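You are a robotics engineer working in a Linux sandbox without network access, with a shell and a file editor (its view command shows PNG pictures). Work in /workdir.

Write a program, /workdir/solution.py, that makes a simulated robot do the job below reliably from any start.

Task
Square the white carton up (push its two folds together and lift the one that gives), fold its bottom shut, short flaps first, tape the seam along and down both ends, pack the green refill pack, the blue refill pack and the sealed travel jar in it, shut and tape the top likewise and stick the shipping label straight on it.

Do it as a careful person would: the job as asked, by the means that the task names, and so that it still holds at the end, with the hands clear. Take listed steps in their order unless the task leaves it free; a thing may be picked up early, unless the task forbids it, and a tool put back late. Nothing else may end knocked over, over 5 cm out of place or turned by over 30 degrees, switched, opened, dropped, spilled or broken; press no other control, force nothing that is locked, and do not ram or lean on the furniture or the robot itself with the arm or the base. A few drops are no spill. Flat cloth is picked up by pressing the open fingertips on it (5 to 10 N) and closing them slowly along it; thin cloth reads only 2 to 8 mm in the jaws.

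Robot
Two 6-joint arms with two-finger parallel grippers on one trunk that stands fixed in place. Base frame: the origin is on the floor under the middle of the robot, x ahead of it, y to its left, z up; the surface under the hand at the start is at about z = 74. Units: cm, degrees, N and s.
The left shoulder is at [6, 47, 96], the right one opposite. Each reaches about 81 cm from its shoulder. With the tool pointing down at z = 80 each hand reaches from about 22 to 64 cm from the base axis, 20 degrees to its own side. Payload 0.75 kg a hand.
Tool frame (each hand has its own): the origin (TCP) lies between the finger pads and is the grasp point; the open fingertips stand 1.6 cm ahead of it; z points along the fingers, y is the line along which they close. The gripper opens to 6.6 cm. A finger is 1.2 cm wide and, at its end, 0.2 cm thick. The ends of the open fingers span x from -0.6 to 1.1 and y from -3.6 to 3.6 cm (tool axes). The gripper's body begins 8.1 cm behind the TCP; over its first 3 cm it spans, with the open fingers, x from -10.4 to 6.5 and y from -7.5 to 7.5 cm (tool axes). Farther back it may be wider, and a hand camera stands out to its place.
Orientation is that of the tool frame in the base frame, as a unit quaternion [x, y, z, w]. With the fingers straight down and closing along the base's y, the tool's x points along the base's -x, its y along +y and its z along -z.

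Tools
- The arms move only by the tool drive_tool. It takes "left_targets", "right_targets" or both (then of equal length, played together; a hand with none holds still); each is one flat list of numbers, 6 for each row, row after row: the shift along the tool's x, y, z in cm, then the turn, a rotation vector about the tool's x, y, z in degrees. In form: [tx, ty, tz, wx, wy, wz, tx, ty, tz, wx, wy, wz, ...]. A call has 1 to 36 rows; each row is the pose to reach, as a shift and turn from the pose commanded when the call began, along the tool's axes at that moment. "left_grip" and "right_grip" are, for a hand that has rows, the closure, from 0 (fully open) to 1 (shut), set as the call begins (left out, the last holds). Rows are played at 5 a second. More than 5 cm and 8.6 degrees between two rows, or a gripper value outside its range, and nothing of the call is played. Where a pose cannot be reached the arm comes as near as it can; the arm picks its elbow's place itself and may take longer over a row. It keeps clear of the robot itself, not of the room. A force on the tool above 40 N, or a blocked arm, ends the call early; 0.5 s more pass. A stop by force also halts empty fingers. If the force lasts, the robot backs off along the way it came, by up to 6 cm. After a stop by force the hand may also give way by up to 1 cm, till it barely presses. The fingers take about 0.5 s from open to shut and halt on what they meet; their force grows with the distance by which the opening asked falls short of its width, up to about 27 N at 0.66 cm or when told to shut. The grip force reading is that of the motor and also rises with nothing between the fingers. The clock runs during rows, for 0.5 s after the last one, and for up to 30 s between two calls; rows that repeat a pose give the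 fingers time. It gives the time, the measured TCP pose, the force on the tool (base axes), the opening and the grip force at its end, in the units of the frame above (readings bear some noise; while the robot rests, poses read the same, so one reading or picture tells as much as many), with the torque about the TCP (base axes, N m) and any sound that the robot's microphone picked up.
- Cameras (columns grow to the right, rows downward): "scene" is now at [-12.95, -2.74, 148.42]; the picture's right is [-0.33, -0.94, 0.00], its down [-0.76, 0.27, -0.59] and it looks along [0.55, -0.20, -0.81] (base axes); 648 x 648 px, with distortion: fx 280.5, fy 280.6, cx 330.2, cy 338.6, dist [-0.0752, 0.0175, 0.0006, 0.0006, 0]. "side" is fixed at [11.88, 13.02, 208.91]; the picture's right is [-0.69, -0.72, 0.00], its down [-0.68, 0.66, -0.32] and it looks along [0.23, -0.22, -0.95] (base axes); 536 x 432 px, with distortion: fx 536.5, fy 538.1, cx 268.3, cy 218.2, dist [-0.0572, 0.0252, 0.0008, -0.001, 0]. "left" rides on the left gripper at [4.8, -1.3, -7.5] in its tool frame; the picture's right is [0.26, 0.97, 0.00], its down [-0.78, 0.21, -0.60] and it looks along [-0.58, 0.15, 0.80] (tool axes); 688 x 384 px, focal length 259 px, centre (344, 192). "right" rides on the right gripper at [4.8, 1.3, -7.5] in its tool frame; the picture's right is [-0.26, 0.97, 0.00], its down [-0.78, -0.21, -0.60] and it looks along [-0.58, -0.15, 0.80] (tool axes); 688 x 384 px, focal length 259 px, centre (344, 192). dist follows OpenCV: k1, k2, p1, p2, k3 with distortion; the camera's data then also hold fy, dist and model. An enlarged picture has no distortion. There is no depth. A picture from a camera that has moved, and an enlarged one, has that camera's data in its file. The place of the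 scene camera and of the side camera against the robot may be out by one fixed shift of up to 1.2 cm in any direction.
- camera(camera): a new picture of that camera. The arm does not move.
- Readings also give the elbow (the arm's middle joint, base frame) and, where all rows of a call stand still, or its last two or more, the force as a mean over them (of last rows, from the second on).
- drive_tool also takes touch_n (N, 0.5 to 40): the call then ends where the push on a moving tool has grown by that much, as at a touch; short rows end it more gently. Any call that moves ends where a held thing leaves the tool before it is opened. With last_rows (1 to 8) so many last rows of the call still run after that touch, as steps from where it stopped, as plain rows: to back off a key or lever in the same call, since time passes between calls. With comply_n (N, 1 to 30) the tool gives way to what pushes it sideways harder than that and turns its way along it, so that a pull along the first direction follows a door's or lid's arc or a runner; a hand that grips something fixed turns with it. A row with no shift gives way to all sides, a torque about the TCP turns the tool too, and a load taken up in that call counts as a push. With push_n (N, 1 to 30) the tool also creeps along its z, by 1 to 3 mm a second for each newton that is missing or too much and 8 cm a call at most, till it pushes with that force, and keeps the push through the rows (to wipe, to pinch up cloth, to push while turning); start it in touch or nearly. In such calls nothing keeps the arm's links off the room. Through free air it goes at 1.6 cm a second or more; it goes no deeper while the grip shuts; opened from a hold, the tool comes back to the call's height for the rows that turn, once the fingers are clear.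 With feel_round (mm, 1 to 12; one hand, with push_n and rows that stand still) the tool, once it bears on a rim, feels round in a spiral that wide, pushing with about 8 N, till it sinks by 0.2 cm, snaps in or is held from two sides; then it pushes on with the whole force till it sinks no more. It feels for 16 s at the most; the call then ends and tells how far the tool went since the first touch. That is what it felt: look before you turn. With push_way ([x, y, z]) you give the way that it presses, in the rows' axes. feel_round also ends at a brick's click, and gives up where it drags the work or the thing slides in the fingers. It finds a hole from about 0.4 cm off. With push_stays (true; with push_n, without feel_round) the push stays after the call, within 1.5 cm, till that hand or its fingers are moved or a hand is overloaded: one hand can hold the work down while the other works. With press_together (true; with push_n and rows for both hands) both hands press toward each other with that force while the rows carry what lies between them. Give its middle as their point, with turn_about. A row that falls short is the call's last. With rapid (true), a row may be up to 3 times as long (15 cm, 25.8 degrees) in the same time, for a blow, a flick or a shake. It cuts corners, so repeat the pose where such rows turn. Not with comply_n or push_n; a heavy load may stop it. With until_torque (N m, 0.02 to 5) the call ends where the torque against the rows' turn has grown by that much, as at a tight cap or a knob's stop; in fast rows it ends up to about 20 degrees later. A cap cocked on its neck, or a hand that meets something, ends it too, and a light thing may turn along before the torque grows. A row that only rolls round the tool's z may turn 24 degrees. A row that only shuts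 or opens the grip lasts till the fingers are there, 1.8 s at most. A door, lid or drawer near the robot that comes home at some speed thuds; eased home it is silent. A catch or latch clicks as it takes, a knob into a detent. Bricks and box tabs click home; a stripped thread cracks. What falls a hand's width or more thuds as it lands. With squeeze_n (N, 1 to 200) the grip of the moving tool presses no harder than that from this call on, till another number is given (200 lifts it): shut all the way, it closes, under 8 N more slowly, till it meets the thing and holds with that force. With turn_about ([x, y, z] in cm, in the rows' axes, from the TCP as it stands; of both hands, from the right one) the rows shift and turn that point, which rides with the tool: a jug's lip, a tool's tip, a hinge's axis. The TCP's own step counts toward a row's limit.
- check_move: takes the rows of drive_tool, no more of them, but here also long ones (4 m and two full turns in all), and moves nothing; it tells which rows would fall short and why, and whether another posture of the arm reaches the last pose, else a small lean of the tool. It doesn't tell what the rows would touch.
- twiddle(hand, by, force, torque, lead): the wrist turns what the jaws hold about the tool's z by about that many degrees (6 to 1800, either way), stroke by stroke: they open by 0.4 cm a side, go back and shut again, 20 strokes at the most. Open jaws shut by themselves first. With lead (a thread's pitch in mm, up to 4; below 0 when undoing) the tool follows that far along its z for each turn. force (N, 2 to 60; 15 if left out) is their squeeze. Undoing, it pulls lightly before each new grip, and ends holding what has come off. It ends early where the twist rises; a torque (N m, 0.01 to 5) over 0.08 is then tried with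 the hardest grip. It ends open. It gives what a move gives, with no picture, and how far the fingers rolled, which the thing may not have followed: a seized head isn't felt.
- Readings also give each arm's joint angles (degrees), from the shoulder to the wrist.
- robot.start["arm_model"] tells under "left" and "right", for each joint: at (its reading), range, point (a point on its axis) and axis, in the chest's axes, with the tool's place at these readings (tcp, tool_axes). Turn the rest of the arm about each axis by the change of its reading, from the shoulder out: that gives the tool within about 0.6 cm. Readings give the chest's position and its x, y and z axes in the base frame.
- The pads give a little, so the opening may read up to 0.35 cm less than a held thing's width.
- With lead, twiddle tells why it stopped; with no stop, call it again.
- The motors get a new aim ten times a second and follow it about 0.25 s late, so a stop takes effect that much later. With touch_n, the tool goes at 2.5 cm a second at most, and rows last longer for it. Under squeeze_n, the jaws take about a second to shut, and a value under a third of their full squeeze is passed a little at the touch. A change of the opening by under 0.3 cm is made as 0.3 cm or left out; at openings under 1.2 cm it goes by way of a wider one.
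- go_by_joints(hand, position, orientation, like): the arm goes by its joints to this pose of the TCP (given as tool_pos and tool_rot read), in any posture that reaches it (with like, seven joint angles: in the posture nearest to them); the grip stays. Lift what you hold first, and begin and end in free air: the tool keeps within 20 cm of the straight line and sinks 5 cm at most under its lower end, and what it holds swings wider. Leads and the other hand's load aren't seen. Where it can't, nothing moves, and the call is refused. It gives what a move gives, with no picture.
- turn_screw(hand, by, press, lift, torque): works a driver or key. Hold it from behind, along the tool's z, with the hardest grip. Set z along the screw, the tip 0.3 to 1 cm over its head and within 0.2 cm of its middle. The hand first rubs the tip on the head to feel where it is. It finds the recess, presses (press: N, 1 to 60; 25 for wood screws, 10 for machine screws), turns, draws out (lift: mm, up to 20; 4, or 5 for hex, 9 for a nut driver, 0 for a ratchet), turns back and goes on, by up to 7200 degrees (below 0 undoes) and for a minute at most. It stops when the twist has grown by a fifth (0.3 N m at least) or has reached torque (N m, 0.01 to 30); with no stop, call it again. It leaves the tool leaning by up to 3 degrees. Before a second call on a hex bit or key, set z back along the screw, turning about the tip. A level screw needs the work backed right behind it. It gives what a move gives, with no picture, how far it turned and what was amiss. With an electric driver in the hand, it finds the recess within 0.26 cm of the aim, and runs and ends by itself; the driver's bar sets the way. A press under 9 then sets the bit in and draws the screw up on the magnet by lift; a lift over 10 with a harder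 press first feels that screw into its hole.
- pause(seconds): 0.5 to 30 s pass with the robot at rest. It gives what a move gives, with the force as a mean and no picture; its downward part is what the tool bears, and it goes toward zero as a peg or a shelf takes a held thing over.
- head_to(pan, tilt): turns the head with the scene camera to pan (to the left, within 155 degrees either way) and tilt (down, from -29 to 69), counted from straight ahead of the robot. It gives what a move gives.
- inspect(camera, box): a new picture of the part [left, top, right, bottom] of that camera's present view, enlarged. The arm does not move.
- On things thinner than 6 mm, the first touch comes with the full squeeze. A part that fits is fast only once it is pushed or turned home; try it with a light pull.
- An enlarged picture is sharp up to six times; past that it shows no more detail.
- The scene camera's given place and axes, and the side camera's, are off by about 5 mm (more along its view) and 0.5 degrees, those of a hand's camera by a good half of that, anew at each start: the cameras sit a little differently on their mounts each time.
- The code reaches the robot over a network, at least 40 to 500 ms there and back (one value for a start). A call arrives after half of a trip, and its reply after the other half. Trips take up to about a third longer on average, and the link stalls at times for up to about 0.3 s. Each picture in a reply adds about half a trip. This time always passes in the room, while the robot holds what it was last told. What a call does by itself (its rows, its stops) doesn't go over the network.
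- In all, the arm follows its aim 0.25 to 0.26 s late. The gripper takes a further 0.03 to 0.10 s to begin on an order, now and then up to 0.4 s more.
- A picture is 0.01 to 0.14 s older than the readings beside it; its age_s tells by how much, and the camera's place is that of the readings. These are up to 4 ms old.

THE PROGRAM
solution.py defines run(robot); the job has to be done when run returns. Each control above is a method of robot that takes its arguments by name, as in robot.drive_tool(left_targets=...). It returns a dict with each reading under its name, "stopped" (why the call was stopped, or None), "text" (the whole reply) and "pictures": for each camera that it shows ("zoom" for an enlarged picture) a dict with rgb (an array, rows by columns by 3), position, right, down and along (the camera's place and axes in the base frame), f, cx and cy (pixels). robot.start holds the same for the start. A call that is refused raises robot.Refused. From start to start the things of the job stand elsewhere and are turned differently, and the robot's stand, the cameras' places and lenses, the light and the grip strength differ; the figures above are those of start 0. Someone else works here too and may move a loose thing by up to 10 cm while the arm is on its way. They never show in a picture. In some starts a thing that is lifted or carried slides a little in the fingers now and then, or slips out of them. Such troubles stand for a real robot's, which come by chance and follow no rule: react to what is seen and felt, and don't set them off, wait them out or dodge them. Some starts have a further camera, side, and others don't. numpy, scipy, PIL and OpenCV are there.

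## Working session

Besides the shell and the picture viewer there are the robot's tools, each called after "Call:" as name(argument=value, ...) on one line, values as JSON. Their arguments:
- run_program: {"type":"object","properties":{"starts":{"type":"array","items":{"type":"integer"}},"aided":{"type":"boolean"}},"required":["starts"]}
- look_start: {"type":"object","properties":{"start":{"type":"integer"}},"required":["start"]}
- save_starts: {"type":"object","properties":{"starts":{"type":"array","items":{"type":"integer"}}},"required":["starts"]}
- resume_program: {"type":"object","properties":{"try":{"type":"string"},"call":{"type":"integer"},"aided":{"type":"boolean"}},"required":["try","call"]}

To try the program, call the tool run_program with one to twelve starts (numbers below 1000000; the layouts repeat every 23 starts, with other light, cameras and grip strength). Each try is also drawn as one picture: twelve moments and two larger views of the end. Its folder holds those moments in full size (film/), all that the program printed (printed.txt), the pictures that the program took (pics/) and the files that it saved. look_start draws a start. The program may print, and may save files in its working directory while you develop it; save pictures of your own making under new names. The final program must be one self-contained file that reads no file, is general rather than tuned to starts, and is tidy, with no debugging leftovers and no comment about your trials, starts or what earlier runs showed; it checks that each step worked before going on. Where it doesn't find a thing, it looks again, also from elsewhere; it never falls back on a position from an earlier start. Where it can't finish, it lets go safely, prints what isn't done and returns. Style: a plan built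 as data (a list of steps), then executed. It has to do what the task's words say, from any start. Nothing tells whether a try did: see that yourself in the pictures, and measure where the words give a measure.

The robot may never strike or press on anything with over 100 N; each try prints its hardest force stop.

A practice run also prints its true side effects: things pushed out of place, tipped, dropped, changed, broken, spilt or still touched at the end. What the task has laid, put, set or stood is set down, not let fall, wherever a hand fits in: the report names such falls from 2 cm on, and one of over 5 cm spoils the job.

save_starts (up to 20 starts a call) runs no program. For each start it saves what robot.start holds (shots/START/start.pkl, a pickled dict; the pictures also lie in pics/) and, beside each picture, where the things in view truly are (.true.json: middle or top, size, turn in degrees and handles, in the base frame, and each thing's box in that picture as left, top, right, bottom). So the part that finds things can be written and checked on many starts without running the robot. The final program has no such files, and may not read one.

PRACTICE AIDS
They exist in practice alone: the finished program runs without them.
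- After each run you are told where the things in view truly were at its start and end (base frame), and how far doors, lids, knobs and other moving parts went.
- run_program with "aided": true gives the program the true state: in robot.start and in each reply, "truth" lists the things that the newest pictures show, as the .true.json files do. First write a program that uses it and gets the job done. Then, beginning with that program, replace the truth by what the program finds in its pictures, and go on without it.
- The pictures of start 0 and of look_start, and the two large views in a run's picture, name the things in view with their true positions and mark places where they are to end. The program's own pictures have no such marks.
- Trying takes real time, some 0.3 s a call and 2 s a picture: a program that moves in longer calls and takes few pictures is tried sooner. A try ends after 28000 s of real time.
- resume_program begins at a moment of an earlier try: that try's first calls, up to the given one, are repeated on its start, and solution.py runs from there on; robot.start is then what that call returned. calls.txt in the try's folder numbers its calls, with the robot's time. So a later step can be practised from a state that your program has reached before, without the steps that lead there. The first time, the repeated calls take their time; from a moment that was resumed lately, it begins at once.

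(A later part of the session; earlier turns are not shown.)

```bash
cd /workdir; cat src/d_model.py src/e_sight.py
```

```text
# ---------------------------------------------------------------- the things

END, SIDE = 11.175, 7.675          # from the carton's middle to the middle of its end and side walls
WALL, FLAP, CARD = 6.05, 7.6, 0.35  # half the walls' height, the flaps' length, the card's thickness
ON_FLAPS, ON_BOTTOM = TABLE + 2 * WALL + FLAP, TABLE + 2 * WALL + CARD / 2
GOODS = {'green pack': vec(5.75, 2.6, 2), 'blue pack': vec(5.75, 2.6, 2), 'jar': vec(2.8, 2.8, 5.1)}
FEEDER, LABEL = vec(6, 6, 3.7), vec(5.7, 3.8, 0)

# The gun's axes: x runs from the handle to the nose, y toward the roll; the origin is in the roller.
GUN_GRIP, GUN_HEIGHT = vec(-22.7, 3.8, 0), 2.9
GUN_BALLS = np.array([(x, 3.8, 0, 2) for x in (-28.5, -25, -21.5, -18)] + [(0, 0, z, 1.4) for z in (-1.6, 1.6)]
                     + [(-10.55 + 2.8 * cos(a), 6.2 + 2.8 * sin(a), 0, 3.1) for a in range(0, 360, 60)] + [(-4, 2, 0, 3)])


def tube_balls(shears):
    """Balls along the rims of the lying carton, from the middle of the wall that it lies on."""
    return np.array([(x + up * 2 * SIDE * cos(shear), y, 0.5 + up * 2 * SIDE * sin(shear), 0.3)
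                     for shear, x, y, up in product(shears, np.linspace(-END, END, 5), (-13.6, -7, 0, 7, 13.6),
                                                    (0, 0.33, 0.67, 1))])


def box_balls(half, middle=(0, 0, 0)):
    """Small balls all over a box."""
    grid = product(*[np.linspace(-h, h, 2 + int(h / 2.5)) for h in half])
    return np.array([(*(np.array(point) + middle), 0.3) for point in grid])


def placed(pose, balls):
    points = carry(pose, balls[:, :3])
    return np.concatenate([points, np.broadcast_to(balls[:, 3:], points.shape[:-1] + (1,))], -1)


def pack_model(colour):
    return np.concatenate([outline(rectangle(*GOODS['green pack'])),
                           patch((-5.4, -4, -2.3), (-2.2, -1.2, 1.2, 2.2), 2, colour, 2),
                           patch((-1.4, 0.5, 3, 5.4), (-2.3, 0, 2.3), 2, LIGHT)])


GOODS_MODELS = {
    'green pack': pack_model(GREEN), 'blue pack': pack_model(BLUE),
    'jar': np.concatenate([ring(0, 0, 5.1, 0.4, YELLOW, 2), ring(0, 0, 5.1, 1.05, YELLOW, 2), ring(0, 0, 5.1, 1.3, EDGE),
                           ring(0, 0, 5.1, 1.8, TAN), ring(0, 0, 5.1, 2.85, EDGE, 0.5)])}
LABEL_MODEL = np.concatenate([outline(rectangle(*LABEL)), patch(np.linspace(-5.3, 5.3, 8), (-3.5, 3.5), 0, LIGHT, 1.5),
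                              patch(np.linspace(-3, 6.4, 8), (-4.5, 4.5), 0, DARK, 1.5),
                              patch([6.4], (-3, -1, 1, 3), 0, DARK, 1.5)])
HANGING_LABEL = [(-5.5, 0.65), (-2.15, -1.05), (3.7, -5.9)]
HANGING_LABEL_MODEL = outline([(x, s * LABEL[1], z) for s in (1, -1) for x, z in HANGING_LABEL[::s]])
STUCK_LABEL_MODEL = np.concatenate([outline(rectangle(*LABEL)), patch(np.linspace(-5.2, 5.2, 8), (-3.4,), 0, LIGHT),
                                    patch(np.linspace(-4.2, 4.2, 8), (-1.8, 0, 1.8), 0, BUSY, 0.5)])
TAPE = patch(np.linspace(-10.3, 10.3, 21), (0,), 0.2, TAN)
TAPED_MODEL = np.concatenate([
    outline(rectangle(END + 0.1, SIDE + 0.15, 0.15)), outline(rectangle(END + 0.2, 2.4, 0.2)),
    *[stroke((x, -SIDE, 0), (x, -SIDE, -11), 10) for x in (-END - 0.15, END + 0.15)],
    patch(np.linspace(-10.8, 10.8, 14), (-1.8, 1.8), 0.2, TAN), patch((-12, 12), (-1.5, 0, 1.5), 0.2, TAN, -2),
    patch(np.linspace(-10.8, 10.8, 14), (-3.1, 3.1), 0.2, TAN, -1)])
LYING_GUN_MODEL = np.concatenate([
    ring(-10.55, 6.2, 2.5, 5.4, EDGE), ring(-10.55, 6.2, 2.5, 3.7, EDGE), ring(-10.55, 6.2, 2.5, 4.6, TAN),
    ring(-10.55, 6.2, 2.5, 2.6, BLUE), ring(0, 0, 2.7, 1.2, EDGE, 2), ring(0, 0, 2.7, 0.7, DARK, 2),
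    patch(np.linspace(-29, -17.5, 10), (3.2, 4.4), 1.5, BLUE, 1.5),
    patch(np.linspace(-29, -19, 8), (1.8, 7.2), 1.5, BLUE, -1)])
HELD_GUN_MODEL = np.concatenate([
    outline([(x, y, -3.1) for x, y in ((-17.55, 2.25), (-17.55, 7.75), (-7.2, 7.9), (0.7, 1), (0.1, -0.2), (-4.35, 1))]),
    ring(-10.25, 6.35, -2.55, 5.45, EDGE, 1.5, (22, 160)), ring(-10.25, 6.35, -2.55, 3.7, EDGE, 1, (30, 152)),
    ring(-10.25, 6.35, 2.5, 5.45, EDGE, 1, (100, 170)), ring(-10.25, 6.35, 0, 5.45, TAN, 1, (110, 170)),
    ring(-10.25, 6.35, -2.55, 4.6, TAN, 0.7, (30, 152)), patch((-21, -20, -19), (3.4, 4.2), -1.5, BLUE)])


def carton_panels(shear, upper, lower):
    """The corner and the two sides of each wall and flap, about the carton's middle.

    `upper` and `lower` are the angles of the left, right, near and far flap at each end.
    """
    along = 11 * X + np.zeros(np.shape(shear) + (3,))
    across = 7.5 * np.stack([cos(shear), sin(shear), 0 * shear], -1)
    panels = []
    for k, (middle, half) in enumerate(((-along, across), (along, -across), (-across, -along), (across, along))):
        out = np.cross(Z, unit(half))
        middle, reach = middle + out * CARD / 2, WALL - 0.4 * (k < 2)
        panels.append((middle - half - reach * Z, 2 * half, 2 * reach * Z + 0 * half))
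        half = half - 0.3 * unit(half)
        for up, angles in ((Z, upper), (-Z, lower)):
            angle = np.asarray(angles)[..., k, None]
            panels.append((middle - half + reach * up, 2 * half, FLAP * (up * cos(angle) - out * sin(angle))))
    return np.moveaxis(np.array(panels), (0, 1), (-3, -2))


def carton_layout():
    """The carton's probes: on which panel each lies, where, along which of its sides, its kind and weight."""
    rows = []
    for panel in range(12):
        count, wall = (7 if panel < 6 else 10), panel % 3 == 0
        for s in (np.arange(count) + 0.5) / count:
            rows += [] if wall else [(panel, s, 0, 1, EDGE, 0.6), (panel, s, 1, 1, EDGE, 1.2)]
        for t in (np.arange(7 if wall else 4) + 0.5) / (7 if wall else 4):
            rows += [(panel, s, t, 2, EDGE, 1) for s in ((0,) if wall else (0, 1))]
        rows += [(panel, s, t, 1, BUSY, -0.7) for s in (0.2, 0.4, 0.6, 0.8) for t in (0.33, 0.67)]
    return np.array(rows)


CARTON_LAYOUT = carton_layout()


def carton_model(panels, layout=CARTON_LAYOUT):
    own = panels[..., layout[:, 0].astype(int), :, :]
    points = own[..., 0, :] + layout[:, 1:2] * own[..., 1, :] + layout[:, 2:3] * own[..., 2, :]
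    return probes(points, layout[:, 4], layout[:, 5], unit(np.where(layout[:, 3:4] == 1, own[..., 1, :], own[..., 2, :])))


def in_view(points, eye, panels):
    """Whether no panel stands between the eye and each point."""
    rays = unit(eye - points)[:, None, :, None] + np.zeros((len(panels), 1, 1))
    sides = np.broadcast_to(np.swapaxes(panels[:, 1:], 1, 2), rays.shape[:-1] + (2,))
    offsets = (points[:, None] - panels[:, 0])[..., None]
    s, t, distance = np.moveaxis(np.linalg.solve(np.concatenate([sides, -rays], -1), offsets)[..., 0], -1, 0)
    return ~((np.abs(s - 0.5) < 0.52) & (np.abs(t - 0.5) < 0.52) & (distance > 0.45)).any(1)


# ---------------------------------------------------------------- seeing the things

class Sight:
    """Knows where the things are. Each see_ method looks anew and tells whether the thing has moved."""

    def __init__(self, robot):
        self.driver, self.eye = Driver(robot), Eye(robot)
        self.calibration = Calibration(self.driver, self.eye)
        self.goods, self.shear, self.flaps = {}, 2, np.zeros(4)

    def features(self, point, half=None, hand=None, masked=True):
        """Of the scene camera's picture about a point, or of the picture from a hand."""
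        balls = np.concatenate([arm.balls(arm.pose, loaded=False) for arm in self.driver.arms])[:None if masked else 0]
        if hand is None:
            return Features(self.eye.look(point, half), point, balls, self.white)
        view = self.eye.look_from(hand)
        grey = (view.grey > 0.45 * np.percentile(view.grey, 95)) & (np.ptp(view.rgb, axis=2) < 0.25 * view.grey)
        return Features(view, point, balls, np.percentile(view.rgb[grey], 35, axis=0))

    @staticmethod
    def locate(features, model, pose, spread):
        """Fit a rigid model that lies level, near this pose."""
        z, size = pose[2, 3], norm(model[:, :2]).mean()
        found = features.fit(lambda params: posed(levels(params, z), model),
                             (*spot(pose)[:2], heading(pose)), spread, (1, 1, 50 / size))
        return levels(found, z), features.quality(posed(levels(found, z), model))

    def find(self, name, model, pose, spreads, least):
        """Look for a thing ever more widely about this pose, and then closely where it seems to be."""
        size = norm(model[:, :2]).max()
        for spread in spreads:
            found, quality = self.locate(self.features(spot(pose), max(spread[:2]) + size), model, pose, spread)
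            if max(spread[:2]) > 15:
                found, quality = self.locate(self.features(spot(found), 4 + size), model, found, (3, 3, min(15, spread[2])))
            if quality > least:
                return found
        raise Trouble(f'the {name} is not to be seen')

    def see_table(self):
        """The table's colour, which stands for white, and its front and left edge."""
        view = self.eye.look(vec(40, 0, TABLE), 65)
        xs, ys = np.arange(16, 66, 0.2), np.arange(-60, 64, 0.2)
        rgb = view.at(view.pixel(np.dstack(np.broadcast_arrays(xs, ys[:, None], TABLE))))
        self.white = np.nanmedian(rgb[ys < 30][:, (xs > 32) & (xs < 38)], (0, 1))
        ahead = np.nanmedian(rgb[ys < 30][:, xs < 38].mean(2), axis=0)
        self.edge = xs[2 + np.argmax(ahead[4:] - ahead[:-4])]
        across = np.nanmedian(rgb[ys > 25][:, xs > self.edge].mean(2), axis=1)
        drops = np.nan_to_num(across[:-5] - across[5:])
        self.side_edge = ys[ys > 25][3 + np.argmax(drops > 0.5 * drops.max())]

    def see_all(self):
        self.see_table()
        blocks, middle = self.driver.blocks, self.edge + 18
        for name, half in GOODS.items():
            self.goods.setdefault(name, level(middle, 10, TABLE + half[2], 0))
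            self.see_item(name, (24, 32))
        self.set_label(self.find('label', LABEL_MODEL, level(middle + 10, 8, TABLE + 7.5, 0), [(20, 22, 45)], 0.6))
        self.gun = level(middle + 15, -62, TABLE + GUN_HEIGHT, 0)
        self.see_gun((24, 24, 45))
        self.flat = level(middle, -18, TABLE, -80)
        self.see_lying((18, 18, 32))
        far = carry(self.flat, [(-END, 14, 0), (26, 14, 0)])
        front = max(min(far[:, 0].max() + 1, 62), self.edge + 38)
        blocks['leaflet'] = [(shift(front + 15, far[:, 1].mean(), 87), vec(15, 26, 14))]
        blocks.pop('unseen', None)

    def set_label(self, label):
        self.label = label
        self.driver.blocks.update(feeder=[(label @ shift(2.6, 0, -3.8), FEEDER)], label=[(label, LABEL - 0.7)])

    def see_label(self):
        old = self.label
        self.set_label(self.find('label', LABEL_MODEL, old, [(12, 12, 30)], 0.6))
        return strides(old, self.label, 0.6, 5) > 1

    def see_held_label(self, label):
        """Where the label is that should hang at this pose, reckoned as if it lay flat."""
        tip = carry(label, -4.2 * X)

        def model(params):
            tilts = screw(0 * params[..., :3], params[..., [3, 4, 2]] * (X + Y))
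            return posed(levels(params, tip[2]) @ tilts @ shift(4.2 * X), HANGING_LABEL_MODEL)

        features = self.features(carry(label, -2 * Z), 11)
        found = features.fit(model, (*tip[:2], heading(label), 0, 0), (2, 2, 20, 5, 6), (1, 1, 7, 14, 7))
        self.quality = features.quality(model(found))
        return levels(found, tip[2]) @ shift(4.2 * X)

    def set_item(self, name, pose):
        self.goods[name] = pose
        self.driver.blocks[name] = [(pose, GOODS[name])]

    def see_item(self, name, reach=(12, 12)):
        old, turn = self.goods[name], 0 if name == 'jar' else 180
        self.set_item(name, self.find(name, GOODS_MODELS[name], old, [(*reach, turn), (35, 40, turn)], 0.55))
        return strides(old, self.goods[name], 0.5, 6) > 1

    def see_item_from(self, arm, name):
        """Tells whether the item lies under the hand."""
        old = self.goods[name]
        new, self.quality = self.locate(self.features(spot(old), hand=arm), GOODS_MODELS[name], old,
                                        (2, 2, 0 if name == 'jar' else 15))
        if self.quality > 0.42:
            self.set_item(name, new)
        return self.quality > 0.42

    def see_packed(self, name, place):
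        """Where one of the goods is in the carton, in its axes, as the left hand sees it; None if it isn't there."""
        old = self.top @ place
        new, self.quality = self.locate(self.features(spot(old), hand=self.driver.left), GOODS_MODELS[name], old,
                                        (3, 3, 0 if name == 'jar' else 25))
        return inverse(self.top) @ new if self.quality > 0.42 else None

    def set_gun(self, gun):
        self.gun = gun
        self.driver.blocks['gun'] = [(gun @ shift(-8, 5, 0), vec(9.6, 6.7, GUN_HEIGHT)),
                                     (gun @ shift(-23.5, 3.8, 0), vec(6, 1.8, 1.8))]

    def see_gun(self, spread=(12, 12, 40)):
        self.set_gun(self.find('tape gun', LYING_GUN_MODEL, self.gun, [spread, (30, 30, 60)], 0.5))

    def see_gun_from(self, arm):
        """Tells whether the gun lies under the hand."""
        new, self.quality = self.locate(self.features(carry(self.gun, (-14, 5, 0)), hand=arm), LYING_GUN_MODEL,
                                        self.gun, (2.5, 2.5, 6))
        if self.quality > 0.42:
            self.set_gun(new)
        return self.quality > 0.42

    def set_hold(self, hold):
        self.hold = hold
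        self.driver.right.load = placed(hold, GUN_BALLS)

    def see_held_gun(self, slip):
        """Finds how the gun sits in the right hand; `slip` is how far it may have slid there.

        Its distance from the camera is that at which its handle lies between the jaws.
        """
        arm = self.driver.right
        gun, grip = arm.pose @ self.hold, spot(inverse(self.hold)) * (X + Z) + GUN_GRIP * Y
        middle = carry(gun, (-10, 5, -2.5))
        features = self.features(middle, 16, masked=False)
        sight = frame(middle, middle - features.view.eye, gun[:3, 0])
        ray = sight[:3, 2] @ gun[:3, :3]
        trust = ray / vec(slip, 0.4, slip) ** 2

        def moved(params):
            poses = sight @ screw(params[..., :3] * (X + Y), params[..., [3, 4, 2]]) @ inverse(sight) @ gun
            depth = (spot(inverse(poses) @ arm.pose) - grip) @ trust / (ray @ trust)
            poses[..., :3, 3] += depth[..., None] * sight[:3, 2]
            return poses

        found = np.zeros(5)
        for spread in (4.5, 4.5, 15, 12, 7), (0.5, 0.5, 2, 4, 4):
            found = features.fit(lambda params: posed(moved(params), HELD_GUN_MODEL), found, spread, (1, 1, 8, 12, 15))
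        self.quality = features.quality(posed(moved(found), HELD_GUN_MODEL))
        if self.quality < 0.4:
            raise Trouble('the tape gun is not to be seen in the hand')
        self.set_hold(inverse(arm.pose) @ moved(found))

    def fit_carton(self, features, shape, start, spread, steps):
        """Fit the carton; shape(parameters) gives its pose and its panels."""
        for _ in range(2):
            pose, panels = shape(np.asarray(start, float))
            shown = in_view(carton_model(panels)[:, :3], carry(inverse(pose), features.view.eye), panels)

            def model(params, layout=CARTON_LAYOUT[shown]):
                poses, panels = shape(params)
                return posed(poses, carton_model(panels, layout))

            start = features.fit(model, start, spread, steps)
            spread = np.minimum(spread, np.asarray(steps) * 1.5)
        return start, features.quality(model(start))

    def set_lying(self, flat, shear):
        self.flat, self.shear = flat, shear
        lean, height = SIDE * cos(shear), SIDE * sin(shear) + CARD / 2
        self.driver.blocks['carton'] = [(flat @ shift(lean, 0, height), vec(END + abs(lean) + 0.2, WALL + FLAP, height))]

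    @staticmethod
    def lying_shape(params):
        shear = params[..., 3]
        middle = spin(X, 90 + 0 * shear)
        middle[..., 0, 3], middle[..., 2, 3] = 7.5 * cos(shear), CARD + 7.5 * sin(shear)
        return levels(params, TABLE) @ middle, carton_panels(shear, np.zeros(4), np.zeros(4))

    def see_lying(self, spread=(11, 11, 25), give=0):
        """`give` is by how much the walls' angle may have changed."""
        old, best = self.flat, (None, 0)
        searches = [(self.shear, spread, give, 0.45)] + [(shear, (24, 24, 40), 25, 1) for shear in (10, 45, 85)]
        for k, (shear, spread, give, enough) in enumerate(searches):
            if k < 2:
                features = self.features(carry(old, (SIDE * cos(shear), 0, SIDE * sin(shear))), 18 + max(spread[:2]))
            found = self.fit_carton(features, self.lying_shape, (*spot(old)[:2], heading(old), shear), (*spread, give), (1, 1, 4, 4))
            best = max(best, found, key=lambda fit: fit[1])
            if best[1] > enough:
                break
        found, self.quality = best
        if self.quality < 0.25:
            raise Trouble('the carton is not to be seen')
        self.set_lying(levels(found, TABLE), max(found[3], 2))
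        return strides(old, self.flat, 1, 4) > 1

    @property
    def spread(self):
        return self.flaps[3] < -15

    def set_standing(self, top):
        self.top = top
        height = FLAP * max(cos(self.flaps).max(), 0.05)
        self.driver.blocks['carton'] = [(top @ shift(0, 0, height - 14), vec(END + 0.5, SIDE + 0.5, 14))]
        if self.spread:
            self.driver.blocks['carton'].append((top @ shift(0, SIDE, 0) @ spin(X, -45) @ shift(0, 0, FLAP / 2), vec(END, 1, FLAP / 2)))

    def standing_shape(self, params):
        lower = np.full(4, 0 if self.top[2, 3] > ON_BOTTOM + 1 else 90)
        return levels(params, self.top[2, 3] - WALL), carton_panels(params[..., 3], params[..., 4:], lower)

    def see_standing(self, spread=(11, 11, 25), give=(30, 30, 30, 30)):
        """`give` is by how much the angles of the left, right, near and far flap may have changed."""
        old, best = self.top, (None, 0)
        for spread in spread, (16, 16, 45):
            found = self.fit_carton(self.features(carry(old, -3 * Z), 19 + max(spread[:2])), self.standing_shape,
                                    (*spot(old)[:2], heading(old), self.shear, *self.flaps),
                                    (*spread, 15 * (self.shear != 90), *give), (1, 1, 4, 6, 8, 8, 8, 8))
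            best = max(best, found, key=lambda fit: fit[1])
            if best[1] > 0.4:
                break
        found, self.quality = best
        if self.quality < 0.25:
            raise Trouble('the carton is not to be seen')
        self.shear, self.flaps = found[3], found[4:]
        self.set_standing(levels(found, old[2, 3]))
        return strides(old, self.top, 1, 4) > 1

    def see_taped(self, spread=(11, 11, 25)):
        old = self.top
        self.flaps = np.full(4, 90.0)
        self.set_standing(self.find('taped carton', TAPED_MODEL, old, [spread, (15, 15, 40)], 0.45))
        return strides(old, self.top, 1, 4) > 1
```

```bash
cd /workdir; cat src/e_ways.py; cat dev/aid.py dev/s1.py dv.sh
```

```text
# ---------------------------------------------------------------- the ways of the hands
# A way is a list of key poses in the frame of the thing worked on; most come as several ways to choose from.


def holds(name, offsets=(0, 3.5, -3.5), tilts=(0, 20, -20, 40, -40)):
    """Ways to hold one of the goods, in its own axes."""
    depth = GOODS[name][2] - 2.2
    turns, offsets = (range(0, 360, 30), [0]) if name == 'jar' else ((0, 180), offsets)
    return np.array([spin(Z, turn) @ shift(x, 0, depth + 1) @ spin(Y, -tilt) @ tool((0, 0, -1), -Z, Y)
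                     for x, tilt, turn in product(offsets, tilts, turns)])


DRAG = tool((8, 0, 1.3), -Z, X)
STOP = either([tool((x, 0, z), (sin(50), 0, -cos(50)), X) for x, z in ((-12.8, 0.15), (-17, 3))], (0, 20, -20))
LIPS = np.array([shift(0, -11.3, 2 * SIDE + CARD / 2) @ spin(Z, swing) @ spin(X, -15) @ frame(0 * Z, Y, up)
                 for swing, up in product((25, 10, 40, -5, 52), (Z, -Z))])


def at_fold(x, z, tilt=30):
    """The leading corner of the shut fingertips at this place."""
    return tool((x + 0.6 * cos(tilt), 0, z - 0.6 * sin(tilt)), (-sin(tilt), 0, -cos(tilt)), -Y)


def astride_fold(shear, above=0.0):
    """One fingertip of the open hand on the upper wall, the other behind the right one."""
    x, z = 11 + 15 * cos(shear), 2 * CARD + 15 * sin(shear)
    behind = np.interp(shear, (62, 90, 120, 145), (-1.2, 0.35, 1.9, 3.2))
    return tool((x + behind - 3.0, 0, z - 1.4 + above), (-sin(25), 0, -cos(25)), X)


def short_flap(end, flare=0.0):
    """Ways for the open hand to fold the short flap of one end (-1 left, 1 right) down, and to pinch it."""
    def way(lean):
        tips = [(12.6 + flare, 11), (12.4 + flare, 6.5), (10.6, 4.6), (9, 3), (7.6, 1), (7.2, -0.8), (7.4, -2.7)]
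        gaps = [OPEN] * len(tips) + [0.8]
        across = vec(end * cos(lean), 0, -sin(lean))
        return [tool(vec(end * x, 0, z) + across * gap / 2, (-end * sin(lean), 0, -cos(lean)), X)
                for (x, z), gap in zip(tips + [(END - 0.5, -2.7)], gaps)]

    leans = (0, 8, 16, 22) if end < 0 else (0,)
    return np.concatenate([either(way(lean)) @ shift(-1.2, 0, 0) for lean in leans])


def astride(tip, out, lean=22):
    """The open hand with one fingertip at this place, the other farther `out` and lower: behind a wall."""
    return tool(vec(*tip) + (out * cos(lean) - Z * sin(lean)) * OPEN / 2, -out * sin(lean) - Z * cos(lean), out)


def far_flap(spread):
    """The way that folds the far flap, from upright or from spread outward."""
    keys = [(15.2, 2.6, 12), (13.8, 2.8, 12), (12, 4.7, 10)] if spread else [(11.3, 6.8, 3)]
    keys += [(9.4, 5.9, 7), (6.5, 5.8, 12), (4.3, 4.8, 17), (2.6, 2.8, 22), (1.6, 0.5, 22)]
    return np.array([[astride((7, y, z), Y, lean) for y, z, lean in keys]])


LEFT_STOP = either([astride((x, 0, z), -X) for x, z in ((-7.5, 6), (-7, 1.2), (-5.3, 1.2), (-5.3, 0.3))])
NEAR_FLAP = np.array([[slanted((3, y, z), 35, 35) for y, z in ((-11.5, 7.3), (-9, 6.7), (-4, 6), (-1.8, 4.8), (-1.3, 2), (-2, -0.8))]])
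NEAR_STOP = np.array([slanted((6, -y, 2.4), 35, 35) for y in (8.6, 7, 6, 7, 8)])
SEAM = np.array([[slanted((3.5, y, z), 26, 29) for y, z in ((-1, 8), (0, 5.2), (1.2, 2.8), (1.5, 1.2), (1.5, 0.5))]])


def end_press(end, way):
    """Ways for a level hand to come up to an end wall, press on it, roll the carton over one way, and let go."""
    keys = [(3, 0, 0), (-1.3, 0, 0), (-1.3, 5, 0), (-1.3, 6, 60), (-1.3, 6, 120), (-1.3, 5, 180), (-1.3, -1.6, 180), (3, -0.7, 180)]
    way = [shift(end * (END + out), 0, z - WALL - 3) @ spin(X, way * roll) @ tool(0 * Z, -end * X, Z) for out, z, roll in keys]
    return np.array([rolled(way, roll + slant) for slant in (0, 20, -20, 35, -35) for roll in (0, 180)])


NEAR_PINCH = np.array([[tool((-1, -SIDE, z), (sin(20), 0, -cos(20)), -Y) for z in (11, 1.5)]])
FLARE = np.array([[tool((1, y, z), (-sin(35), 0, -cos(35)), Y) for y, z in
                   [(5, 11), (5.5, 5.5)] + [(SIDE + 5.7 * sin(a), 5.7 * cos(a) - a / 70) for a in (10, 30, 50, 66, 82)]]])
PEEK = tool((-3, 0, 11), (sin(20), -sin(12), -1), -X)


def packed(name, end, above=0.0):
    """Where one of the goods is let go: a pack leans, so that the hand's rail stays inside the carton."""
    _, width, height = GOODS[name]
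    if not end:
        return level(0, 2.2, height - 11.95 + above, 90)
    return shift(6.6 * end, 0.9, width * sin(27) + height * cos(27) - 11.55 + above) @ spin(Y, -27 * end) @ spin(Z, 90)


def packing_holds(name):
    return holds(name, [1.7], [17])


PITCH = 25
TAPING = [(-15, -3, 15), (-9, -6.5, 9), (-9, 0, 18), (0, 1.4, 27), (11, 1.4, 30), (12.6, 0, 68), (12.6, -6, 68), (13.5, -6, 30)]


def gun_at(x, z, lean):
    """The gun with its roller at this place over the seam, its handle leaning to the right."""
    return frame((x, 0, z), Y, (-cos(lean), 0, sin(lean)))


def gun_hold(pitch):
    """The hand on the gun's handle, in the gun's axes; at pitch 0 the fingers point to the nose."""
    return frame(GUN_GRIP, (cos(pitch), 0, sin(pitch)), Y)




def on_top(end):
    """Ways for a hand to come down on the shut carton near one end."""
    return np.concatenate([either([tool((8.5 * end, 0, z), (-end * sin(lean), 0, -cos(lean)), Y) for z in (4, 0)])
                           for lean in (30, 45, 60)])


LABEL_SPOT = shift(0, 3.2, 0.3)


def label_pinch(swing, x=0.0, z=0.0, pitch=25):
    """The hand on the label's near end, one finger under it; swung, it comes more from the left."""
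    return shift(x - 4.2, 0, z) @ spin(Y, pitch) @ spin(Z, -swing) @ tool(0 * Z, X, -Z)


def label_approach(swing):
    return [shift(-back * cos(swing), back * sin(swing), 0) @ label_pinch(swing) for back in (4.5, 0)]


def label_laying(swing):
    """The way that lays the hanging label down about its far end, and draws the finger out from under it."""
    keys = [(2, 8.5), *[(9.9 - 9.8 * cos(a), 9.8 * sin(a)) for a in (36, 25, 14, 4)], (-4.8, 0.6)]
    return np.array([label_pinch(swing, x, z, 30 - 5 * (z > 8)) for x, z in keys])


def wiping(x, z):
    return tool((x, 0, z), (-sin(25), 0, -cos(25)), Y)

import pickle,base64,time,json,io,zlib
from PIL import Image
np.set_printoptions(precision=1,suppress=True,linewidth=170)
tell=print
def print(*a):
    if not globals().get('QUIET'): tell(*a)
    with open('log.txt','a') as f: tell(*a,file=f)
class Count:
    def __init__(s,r,n=0): s._r=r; s.n=n; s.start=r.start; s.Refused=r.Refused; s.T={}; s.time=r.start['time']; s.note(r.start)
    def note(s,r):
        s.time=r.get('time',s.time); s.fresh=r.get('truth') or []; s.seen=s.time if s.fresh and r.get('pictures') else None
        for t in s.fresh: s.T[t['name'].replace('white carton ','')]=dict(t,time=s.time)
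    def __getattr__(s,k):
        f=getattr(s._r,k)
        def g(**kw):
            s.n+=1; r=f(**kw); s.note(r)
            ex=[l for l in r.get('text','').split('\n') if 'heard' in l or 'reach' in l]
            if (r.get('stopped') and 'as was asked' not in r['stopped']) or ex: print('   [%d %s]'%(s.n,k),(r.get('stopped') or '').replace('the force on the tool passed its limit','F').replace('stopped in ','')[:70],[e[:110] for e in ex])
            if 0: print('   push',[(h[0],r[h+'_contact_force']) for h in('left','right') if h+'_targets' in kw],[l[:200] for l in r['text'].split('\n') if 'push' in l])
            return r
        return g
def P(T): return '(%.1f %.1f %.1f y%.0f)'%(*spot(T),heading(T))
def rep(j,tag,*arms):
    for a in arms or j.driver.arms: print('  ',tag,a.name[0],'tip',carry(a.pose,TIP),'err',spot(a.pose)-spot(a.aim),'F',a.force,'w',a.gap,'ease %.1f'%a.ease(a.pose))
def truth(j):
    r=j.driver.robot; T={}; j.packs={}
    for c in('scene','side')[:1 if globals().get('QUIET') else 2]:
        try:
            if not globals().get('QUIET') or r.seen!=r.time: r.camera(camera=c)
        except Exception: continue
        for t in r.fresh:
            T[t['name'].replace('white carton ','')]=t
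            if t['name']=='refill pack': j.packs[tuple(t['centre'])]=t
    return T
def snap(j,name,point=None,half=22):
    if point is None: point=spot(j.top) if hasattr(j,'top') else carry(j.flat,(6,0,5))
    v=j.eye.look(point,half); j.k=getattr(j,'k',0)+1; n='v%03d_%s'%(j.k,name); Image.fromarray(np.asarray(v.picture['rgb'])).save(n+'.png')
    meta=dict(pic={k:x for k,x in v.picture.items() if k!='rgb'},fix=j.eye.fix,truth=j.driver.robot.fresh,arms=[(a.name,a.pose,a.gap,a.load) for a in j.driver.arms],state={k:x for k,x in j.__dict__.items() if k in('flat','top','shear','gun','goods','edge','hold')},blocks=j.driver.blocks)
    pickle.dump(meta,open(n+'.pkl','wb')); return v
def angles(T): return ' '.join('%s=%d'%(''.join(x[0] for x in n.split()),t['now']) for n,t in sorted(T.items()) if 'now' in t)
def tube(T):
    """centre, u along front wall, v toward top flaps, shear"""
    g=lambda n:np.array(T[n]['centre']) if n in T else None
    w=[n for n in('left wall','right wall','back wall') if n in T]
    th=T[w[0]]['now'] if w[0]!='back wall' else 180-T[w[0]]['now']; v=-unit(T[w[0]]['axis'])
    n=[n for n in T if n.endswith('flap') and n.startswith(('front','back'))][0]
    u=unit(T[n]['axis'])*(1 if n.startswith('front')==('top' in n) else -1); e=u*cos(th)+np.cross(u,v)*sin(th)
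    M=[c+d for c,d in((g('white carton'),e*7.5+np.cross(u,v)*.175),(g('back wall'),-e*7.5-np.cross(u,v)*.175)) if c is not None]
    if not M: M=[c+d for c,d in((g('left wall'),u*END),(g('right wall'),-u*END)) if c is not None]
    return np.mean(M,0),u,v,th
def true_gun(j,T):
    t=T['blue tape gun']; H=np.array(t['handles'][0]); d=unit(np.array(t['centre'])-H)
    y0=j.right.pose[:3,1] if len(j.right.load) or t['tilt']>3 else np.cross(Z,d); y0=unit(y0-d*(d@y0)); best=None
    for y1 in(y0,-y0):
      for ph in np.arange(-15,15.1,0.25):
        y=spin(d,ph)[:3,:3]@y1; a=d*cos(10.5)-y*sin(10.5); bb=y*cos(10.5)+d*sin(10.5); n=np.cross(a,bb)
        e=wrap(atan(a[1],a[0])-t['yaw'])**2*(a[0]**2+a[1]**2)+(np.degrees(np.arccos(np.clip(n[2],-1,1)))-t['tilt'])**2+0.003*ph*ph+(50 if bb[1]<0 else 0)
        if best is None or e<best[0]: best=(e,a,bb,n)
    e,a,bb,n=best; return frame(H+a*23.15-bb*3.8,n,bb)
def tcar(j):
    T=truth(j)
    try:
        M,u,v,th=tube(T); return M,u,v,th,T
    except Exception: return None,None,None,None,T
LOG=[]
_play=Driver.play
def play(d,paths,*a,**k):
    r=_play(d,paths,*a,**k)
    for arm in paths:
        if not arm.adrift: LOG.append((arm.name,arm.sent,arm.read,arm.force,np.array(d.reply[arm.name+'_ft_torque']),len(arm.load)))
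    if getattr(d,'loud',0): print('     [%d]'%d.robot.n,*['%s tip %s err %s F %s w %.1f'%(a.name[0],carry(inverse(d.ref())@a.pose,TIP),(spot(a.pose)-spot(a.aim))@d.ref()[:3,:3],a.force@d.ref()[:3,:3],a.gap) for a in paths],'' if r else 'STOP')
    return r
Driver.play=play
def loud(j,on=1): j.driver.loud=on; Driver.ref=lambda d:j.top if hasattr(j,'top') else j.flat
class Aided(Job):
    def see_item_from(j,arm,name):
        old=j.goods[name]; r=Job.see_item_from(j,arm,name); print('   v%d hand'%j.keep('hand'),name,P(old),'->',P(j.goods[name]),'q %.2f'%j.quality); return r
    def features(j,*a,**k):
        f=Job.features(j,*a,**k); j.lastview=f.view; j.lastf=f; return f
    def keep(j,name,T=None):
        v=j.lastview; j.k=getattr(j,'k',0)+1; n='v%03d_%s'%(j.k,name); Image.fromarray(np.asarray(v.picture['rgb'])).save(n+'.png')
        meta=dict(pic={k:x for k,x in v.picture.items() if k!='rgb'},fix=j.eye.fix,truth=T,arms=[(a.name,a.pose,a.gap,a.load) for a in j.driver.arms],state={k:x for k,x in j.__dict__.items() if isinstance(x,(np.ndarray,float,int,dict))},blocks=j.driver.blocks)
        pickle.dump(meta,open(n+'.pkl','wb')); return j.k
    def see_all(j):
        Job.see_all(j); print('edge %.1f %.1f'%(j.edge,j.side_edge),'gun',P(j.gun),'label',P(j.label),[P(g) for g in j.goods.values()])
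    def see_item(j,name,*a):
        old=j.goods[name]; m=Job.see_item(j,name,*a)
        if m and not a: print('   moved',name,P(old),P(j.goods[name]))
        return m
    def see_lying(j,*a):
        try: return Job.see_lying(j,*a)
        finally:
            M,u,v,th,T=tcar(j); k=j.keep('lying',T); s=''
            if M is not None: C=M-u*7.5*cos(th); s='true (%.1f %.1f y%.0f) z %.1f sh %.0f'%(C[0],C[1],atan(u[1],u[0]),M[2],th)
            print('   v%d lying'%k,P(j.flat),'sh %.0f q %.2f'%(j.shear,j.quality),s)
    def see_standing(j,*a,**kw):
        try: return Job.see_standing(j,*a,**kw)
        finally:
            M,u,v,th,T=tcar(j); k=j.keep('top',T); s=''
            if M is not None:
                up=v*np.sign(v[2]); u=u*np.sign(u@j.top[:3,0]); O=M+up*WALL; e='bottom' if v[2]<0 else 'top'
                s='true (%.1f %.1f y%.0f) z %.1f tilt %.0f sh %.0f '%(O[0],O[1],atan(u[1],u[0]),O[2],np.degrees(np.arccos(min(1,up[2]))),th)+angles({n:t for n,t in T.items() if e in n})
            print('   v%d top'%k,P(j.top),'sh %.0f'%j.shear,j.flaps.round(),'q %.2f'%j.quality,s)
def gunrep(j,T,G=None):
    if 'blue tape gun' not in T: return None,'gun unseen'
    G=true_gun(j,T); h=inverse(G)@j.right.pose; g=inverse(j.top)@G
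    return G,'grip %s pitch %.0f off %.1f %.1f | roller %s lean %.0f tilt %.1f yaw %.1f'%(spot(h),atan(h[2,2],h[0,2]),np.degrees(np.arcsin(h[0,1])),np.degrees(np.arcsin(h[2,1])),spot(g),atan(-g[0,0],-g[2,0]),np.degrees(np.arcsin(g[2,2])),np.degrees(np.arcsin(g[0,2])))
def shot(j,name,half=22):
    T=truth(j); G,s=gunrep(j,T); j.lastview=j.eye.look(carry(G,(-4,0,0)) if G is not None else spot(j.top),half); j.truegun=G if G is not None else np.eye(4); print('   v%d'%j.keep(name,T),name,s+boxrep(j,T))
Aided.shot=shot
def _sgf(j,arm):
    old=j.gun; r=Job.see_gun_from(j,arm); k=j.keep('hand'); T=truth(j); print('   v%d hand gun'%k,P(old),'->',P(j.gun),'q %.2f'%j.quality,'true',P(true_gun(j,T)) if 'blue tape gun' in T else ''); return r
Aided.see_gun_from=_sgf
def _shg(j,*a):
    try: Job.see_held_gun(j,*a)
    finally:
        T=truth(j); G,s=gunrep(j,T); j.truegun=G if G is not None else np.eye(4); g=j.right.pose@j.hold; h=inverse(j.hold)
        print('   v%d held'%j.keep('held',T),'q %.2f'%j.quality,'err',(spot(g)-spot(j.truegun))@j.top[:3,:3],s)
Aided.see_held_gun=_shg
def boxrep(j,T):
    try: M,u,v,th=tube(T)
    except Exception: return ''
    up=v*np.sign(v[2]); u=u*np.sign(u@j.top[:3,0]); O=carry(inverse(j.top),M+up*WALL); e='bottom' if v[2]<0 else 'top'
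    return ' || box %s y%.0f t%.0f '%(O,wrap(atan(u[1],u[0])-heading(j.top)),np.degrees(np.arccos(min(1,up[2]))))+angles({n:t for n,t in T.items() if e in n and n[0] in 'fb'})
def say(j,k):
    T=truth(j); print(np.round(k,1) if not isinstance(k,str) else k,'fk',spot(inverse(j.top)@j.right.pose@j.hold),gunrep(j,T)[1][5:].replace(' tilt',' t').replace(' yaw',' y')+boxrep(j,T),j.driver.reply['right_ft_torque'][0])
Aided.say=say
def items(j,T=None):
    T=truth(j); out=[]
    for t in list(j.packs.values())+[T[n] for n in T if 'jar' in n]:
        c=carry(inverse(j.top),t['centre'])
        if abs(c[0])<16 and abs(c[1])<12: out.append('%s y%.0f t%.0f'%(c,wrap(t['yaw']-heading(j.top),180),t.get('tilt',0)))
    return ' | '.join(sorted(set(out)))+boxrep(j,T)
def peek(j,name): print('   v%d'%j.keep('peek'),name,'q %.2f'%j.quality,j.found is not None and P(j.found),'true',items(j))
Aided.peek=peek
def _st(j,*a):
    try: return Job.see_taped(j,*a)
    finally:
        T=truth(j); f=j.lastf; print('   v%d taped'%j.keep('taped',T),P(j.top),'q %.2f'%f.quality(posed(j.top,TAPED_MODEL)),''.join('.#'[int(v>.5)] for v in f.values(posed(j.top,TAPE))),boxrep(j,T))
Aided.see_taped=_st
def labrep(j,T):
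    t=T.get('shipping label')
    if not t: return 'label unseen'
    try:
        M,u,v,th=tube(T); up=v*np.sign(v[2]); u=u*np.sign(u@j.top[:3,0]); top=frame(M+up*WALL,up,np.cross(up,u))
    except Exception: top=j.top
    return 'true %s yaw %.1f tilt %s z %s'%(carry(inverse(top),t['centre']),wrap(t['yaw']+90-heading(top),180),t['tilt'],t['foot_top_z'])
def _shl(j,l):
    r=Job.see_held_label(j,l); T=truth(j); print('   v%d held label'%j.keep('label',T),'q %.2f'%j.quality,P(inverse(l)@r),labrep(j,T)); return r
Aided.see_held_label=_shl
def say_label(j,s):
    T=truth(j); print('   v%d stuck'%j.keep('stuck',T),P(inverse(j.top)@s),'q %.2f'%j.lastf.quality(posed(s,STUCK_LABEL_MODEL)),labrep(j,T))
Aided.say_label=say_label
def note_(j,tag):
    M,u,v,th,T=tcar(j); print('    ',tag,M,th,*[(a.name[0],carry(inverse(j.flat)@a.pose,TIP),a.force) for a in j.driver.arms])
Aided.note_=note_
def mark(j,i):
    r=j.driver.robot; keep=j.calibration.sightings,j.eye.whole; j.driver.robot=j.eye.robot=None; j.calibration.sightings=[]
    w=j.eye.whole=View(dict(j.eye.whole.picture,rgb=np.zeros((648,648,3),np.uint8)),j.eye.fix); reply=j.driver.reply; j.driver.reply={k:x for k,x in reply.items() if k not in('pictures','truth')}
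    own=lambda o:{k:x for k,x in o.__dict__.items() if k not in('driver','eye','calibration','left','right','arms','whole','robot','sightings','touches') and not isinstance(x,(View,Arm,Features))}
    st=dict(n=r.n,i=i,job=own(j),driver=own(j.driver),left=own(j.left),right=own(j.right),eye=own(j.eye),pic={k:x for k,x in w.picture.items() if k!='rgb'})
    pickle.dump(st,open('mark_%s.pkl'%i,'wb')); j.driver.robot=j.eye.robot=r; j.calibration.sightings,j.eye.whole=keep; j.driver.reply=reply
def begin(robot,cls):
    if 'RESUME' not in globals(): return cls(Count(robot)),0
    st=pickle.loads(base64.b64decode(RESUME)); r=Count(robot,st['n']); j=cls.__new__(cls); j.__dict__.update(st['job'])
    d=j.driver=Driver.__new__(Driver); d.__dict__.update(st['driver']); d.robot=r; d.left,d.right=d.arms=j.left,j.right=Arm('left'),Arm('right'); j.left.__dict__.update(st['left']); j.right.__dict__.update(st['right'])
    e=j.eye=Eye.__new__(Eye); e.__dict__.update(st['eye']); e.robot=r; e.whole=View(dict(st['pic'],rgb=np.zeros((648,648,3),np.uint8)),e.fix); j.calibration=Calibration(d,e)
    d.blocks={n:b if isinstance(b,list) else [b] for n,b in d.blocks.items()}
    if 'gun' in d.blocks: j.set_gun(j.gun)
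    if 'sag' not in st['left']: j.left.sag=j.right.sag=vec(0,.55,.35,0,0,0)
    return j,st['i']
def run(robot):
    j,i0=begin(robot,Aided); loud(j,0)
    for i,(name,*args) in list(enumerate(STEPS))[i0:]:
        t0=time.process_time(); loud(j,name in globals().get('LOUD',()))
        try: (getattr(j,name) if hasattr(j,name) else lambda *a:globals()[name](j,*a))(*args)
        except Exception as e:
            import traceback; m=('TROUBLE',i,name,args,repr(e),[(f.name,f.lineno) for f in traceback.extract_tb(e.__traceback__)[1:]][-4:],'call',j.driver.robot.n); print(*m)
            if globals().get('QUIET'): tell(*m)
            rep(j,'at'); snap(j,'trouble',point=None if hasattr(j,'flat') else vec(40,0,74),half=35); return
        mark(j,i+1); print('#%d %s done: call %d t=%.0f cpu %.0f margin %.1f'%(i+1,name,j.driver.robot.n,j.driver.robot.time,time.process_time()-t0,getattr(j,'margin',0)))
CLOSE=[('fold_short_flaps',),('fold_long_flaps',),('take_gun',),('reach_wall',),('tape_left_wall',),('tape_top',),('tape_right_wall',),('put_gun_back',),('see_taped',)]
STEPS=[('survey',),('clear_goods',),('drag_flat',),('square_up',),('stand_up',),*CLOSE,('turn_over',),('spread_flap',),('pack','green pack',-1),('pack','blue pack',1),('pack','jar',0),*CLOSE,('take_label',),('stick_label',)]
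LOUD=()
QUIET=1
#!/bin/bash
# dv.sh steps.py [run mark]
cat src/[a-f]*.py dev/aid.py "$1" > solution.py; python3 -m py_compile solution.py || exit
[ -n "$2" ] && ./res.sh $2 $3
exit 0
```

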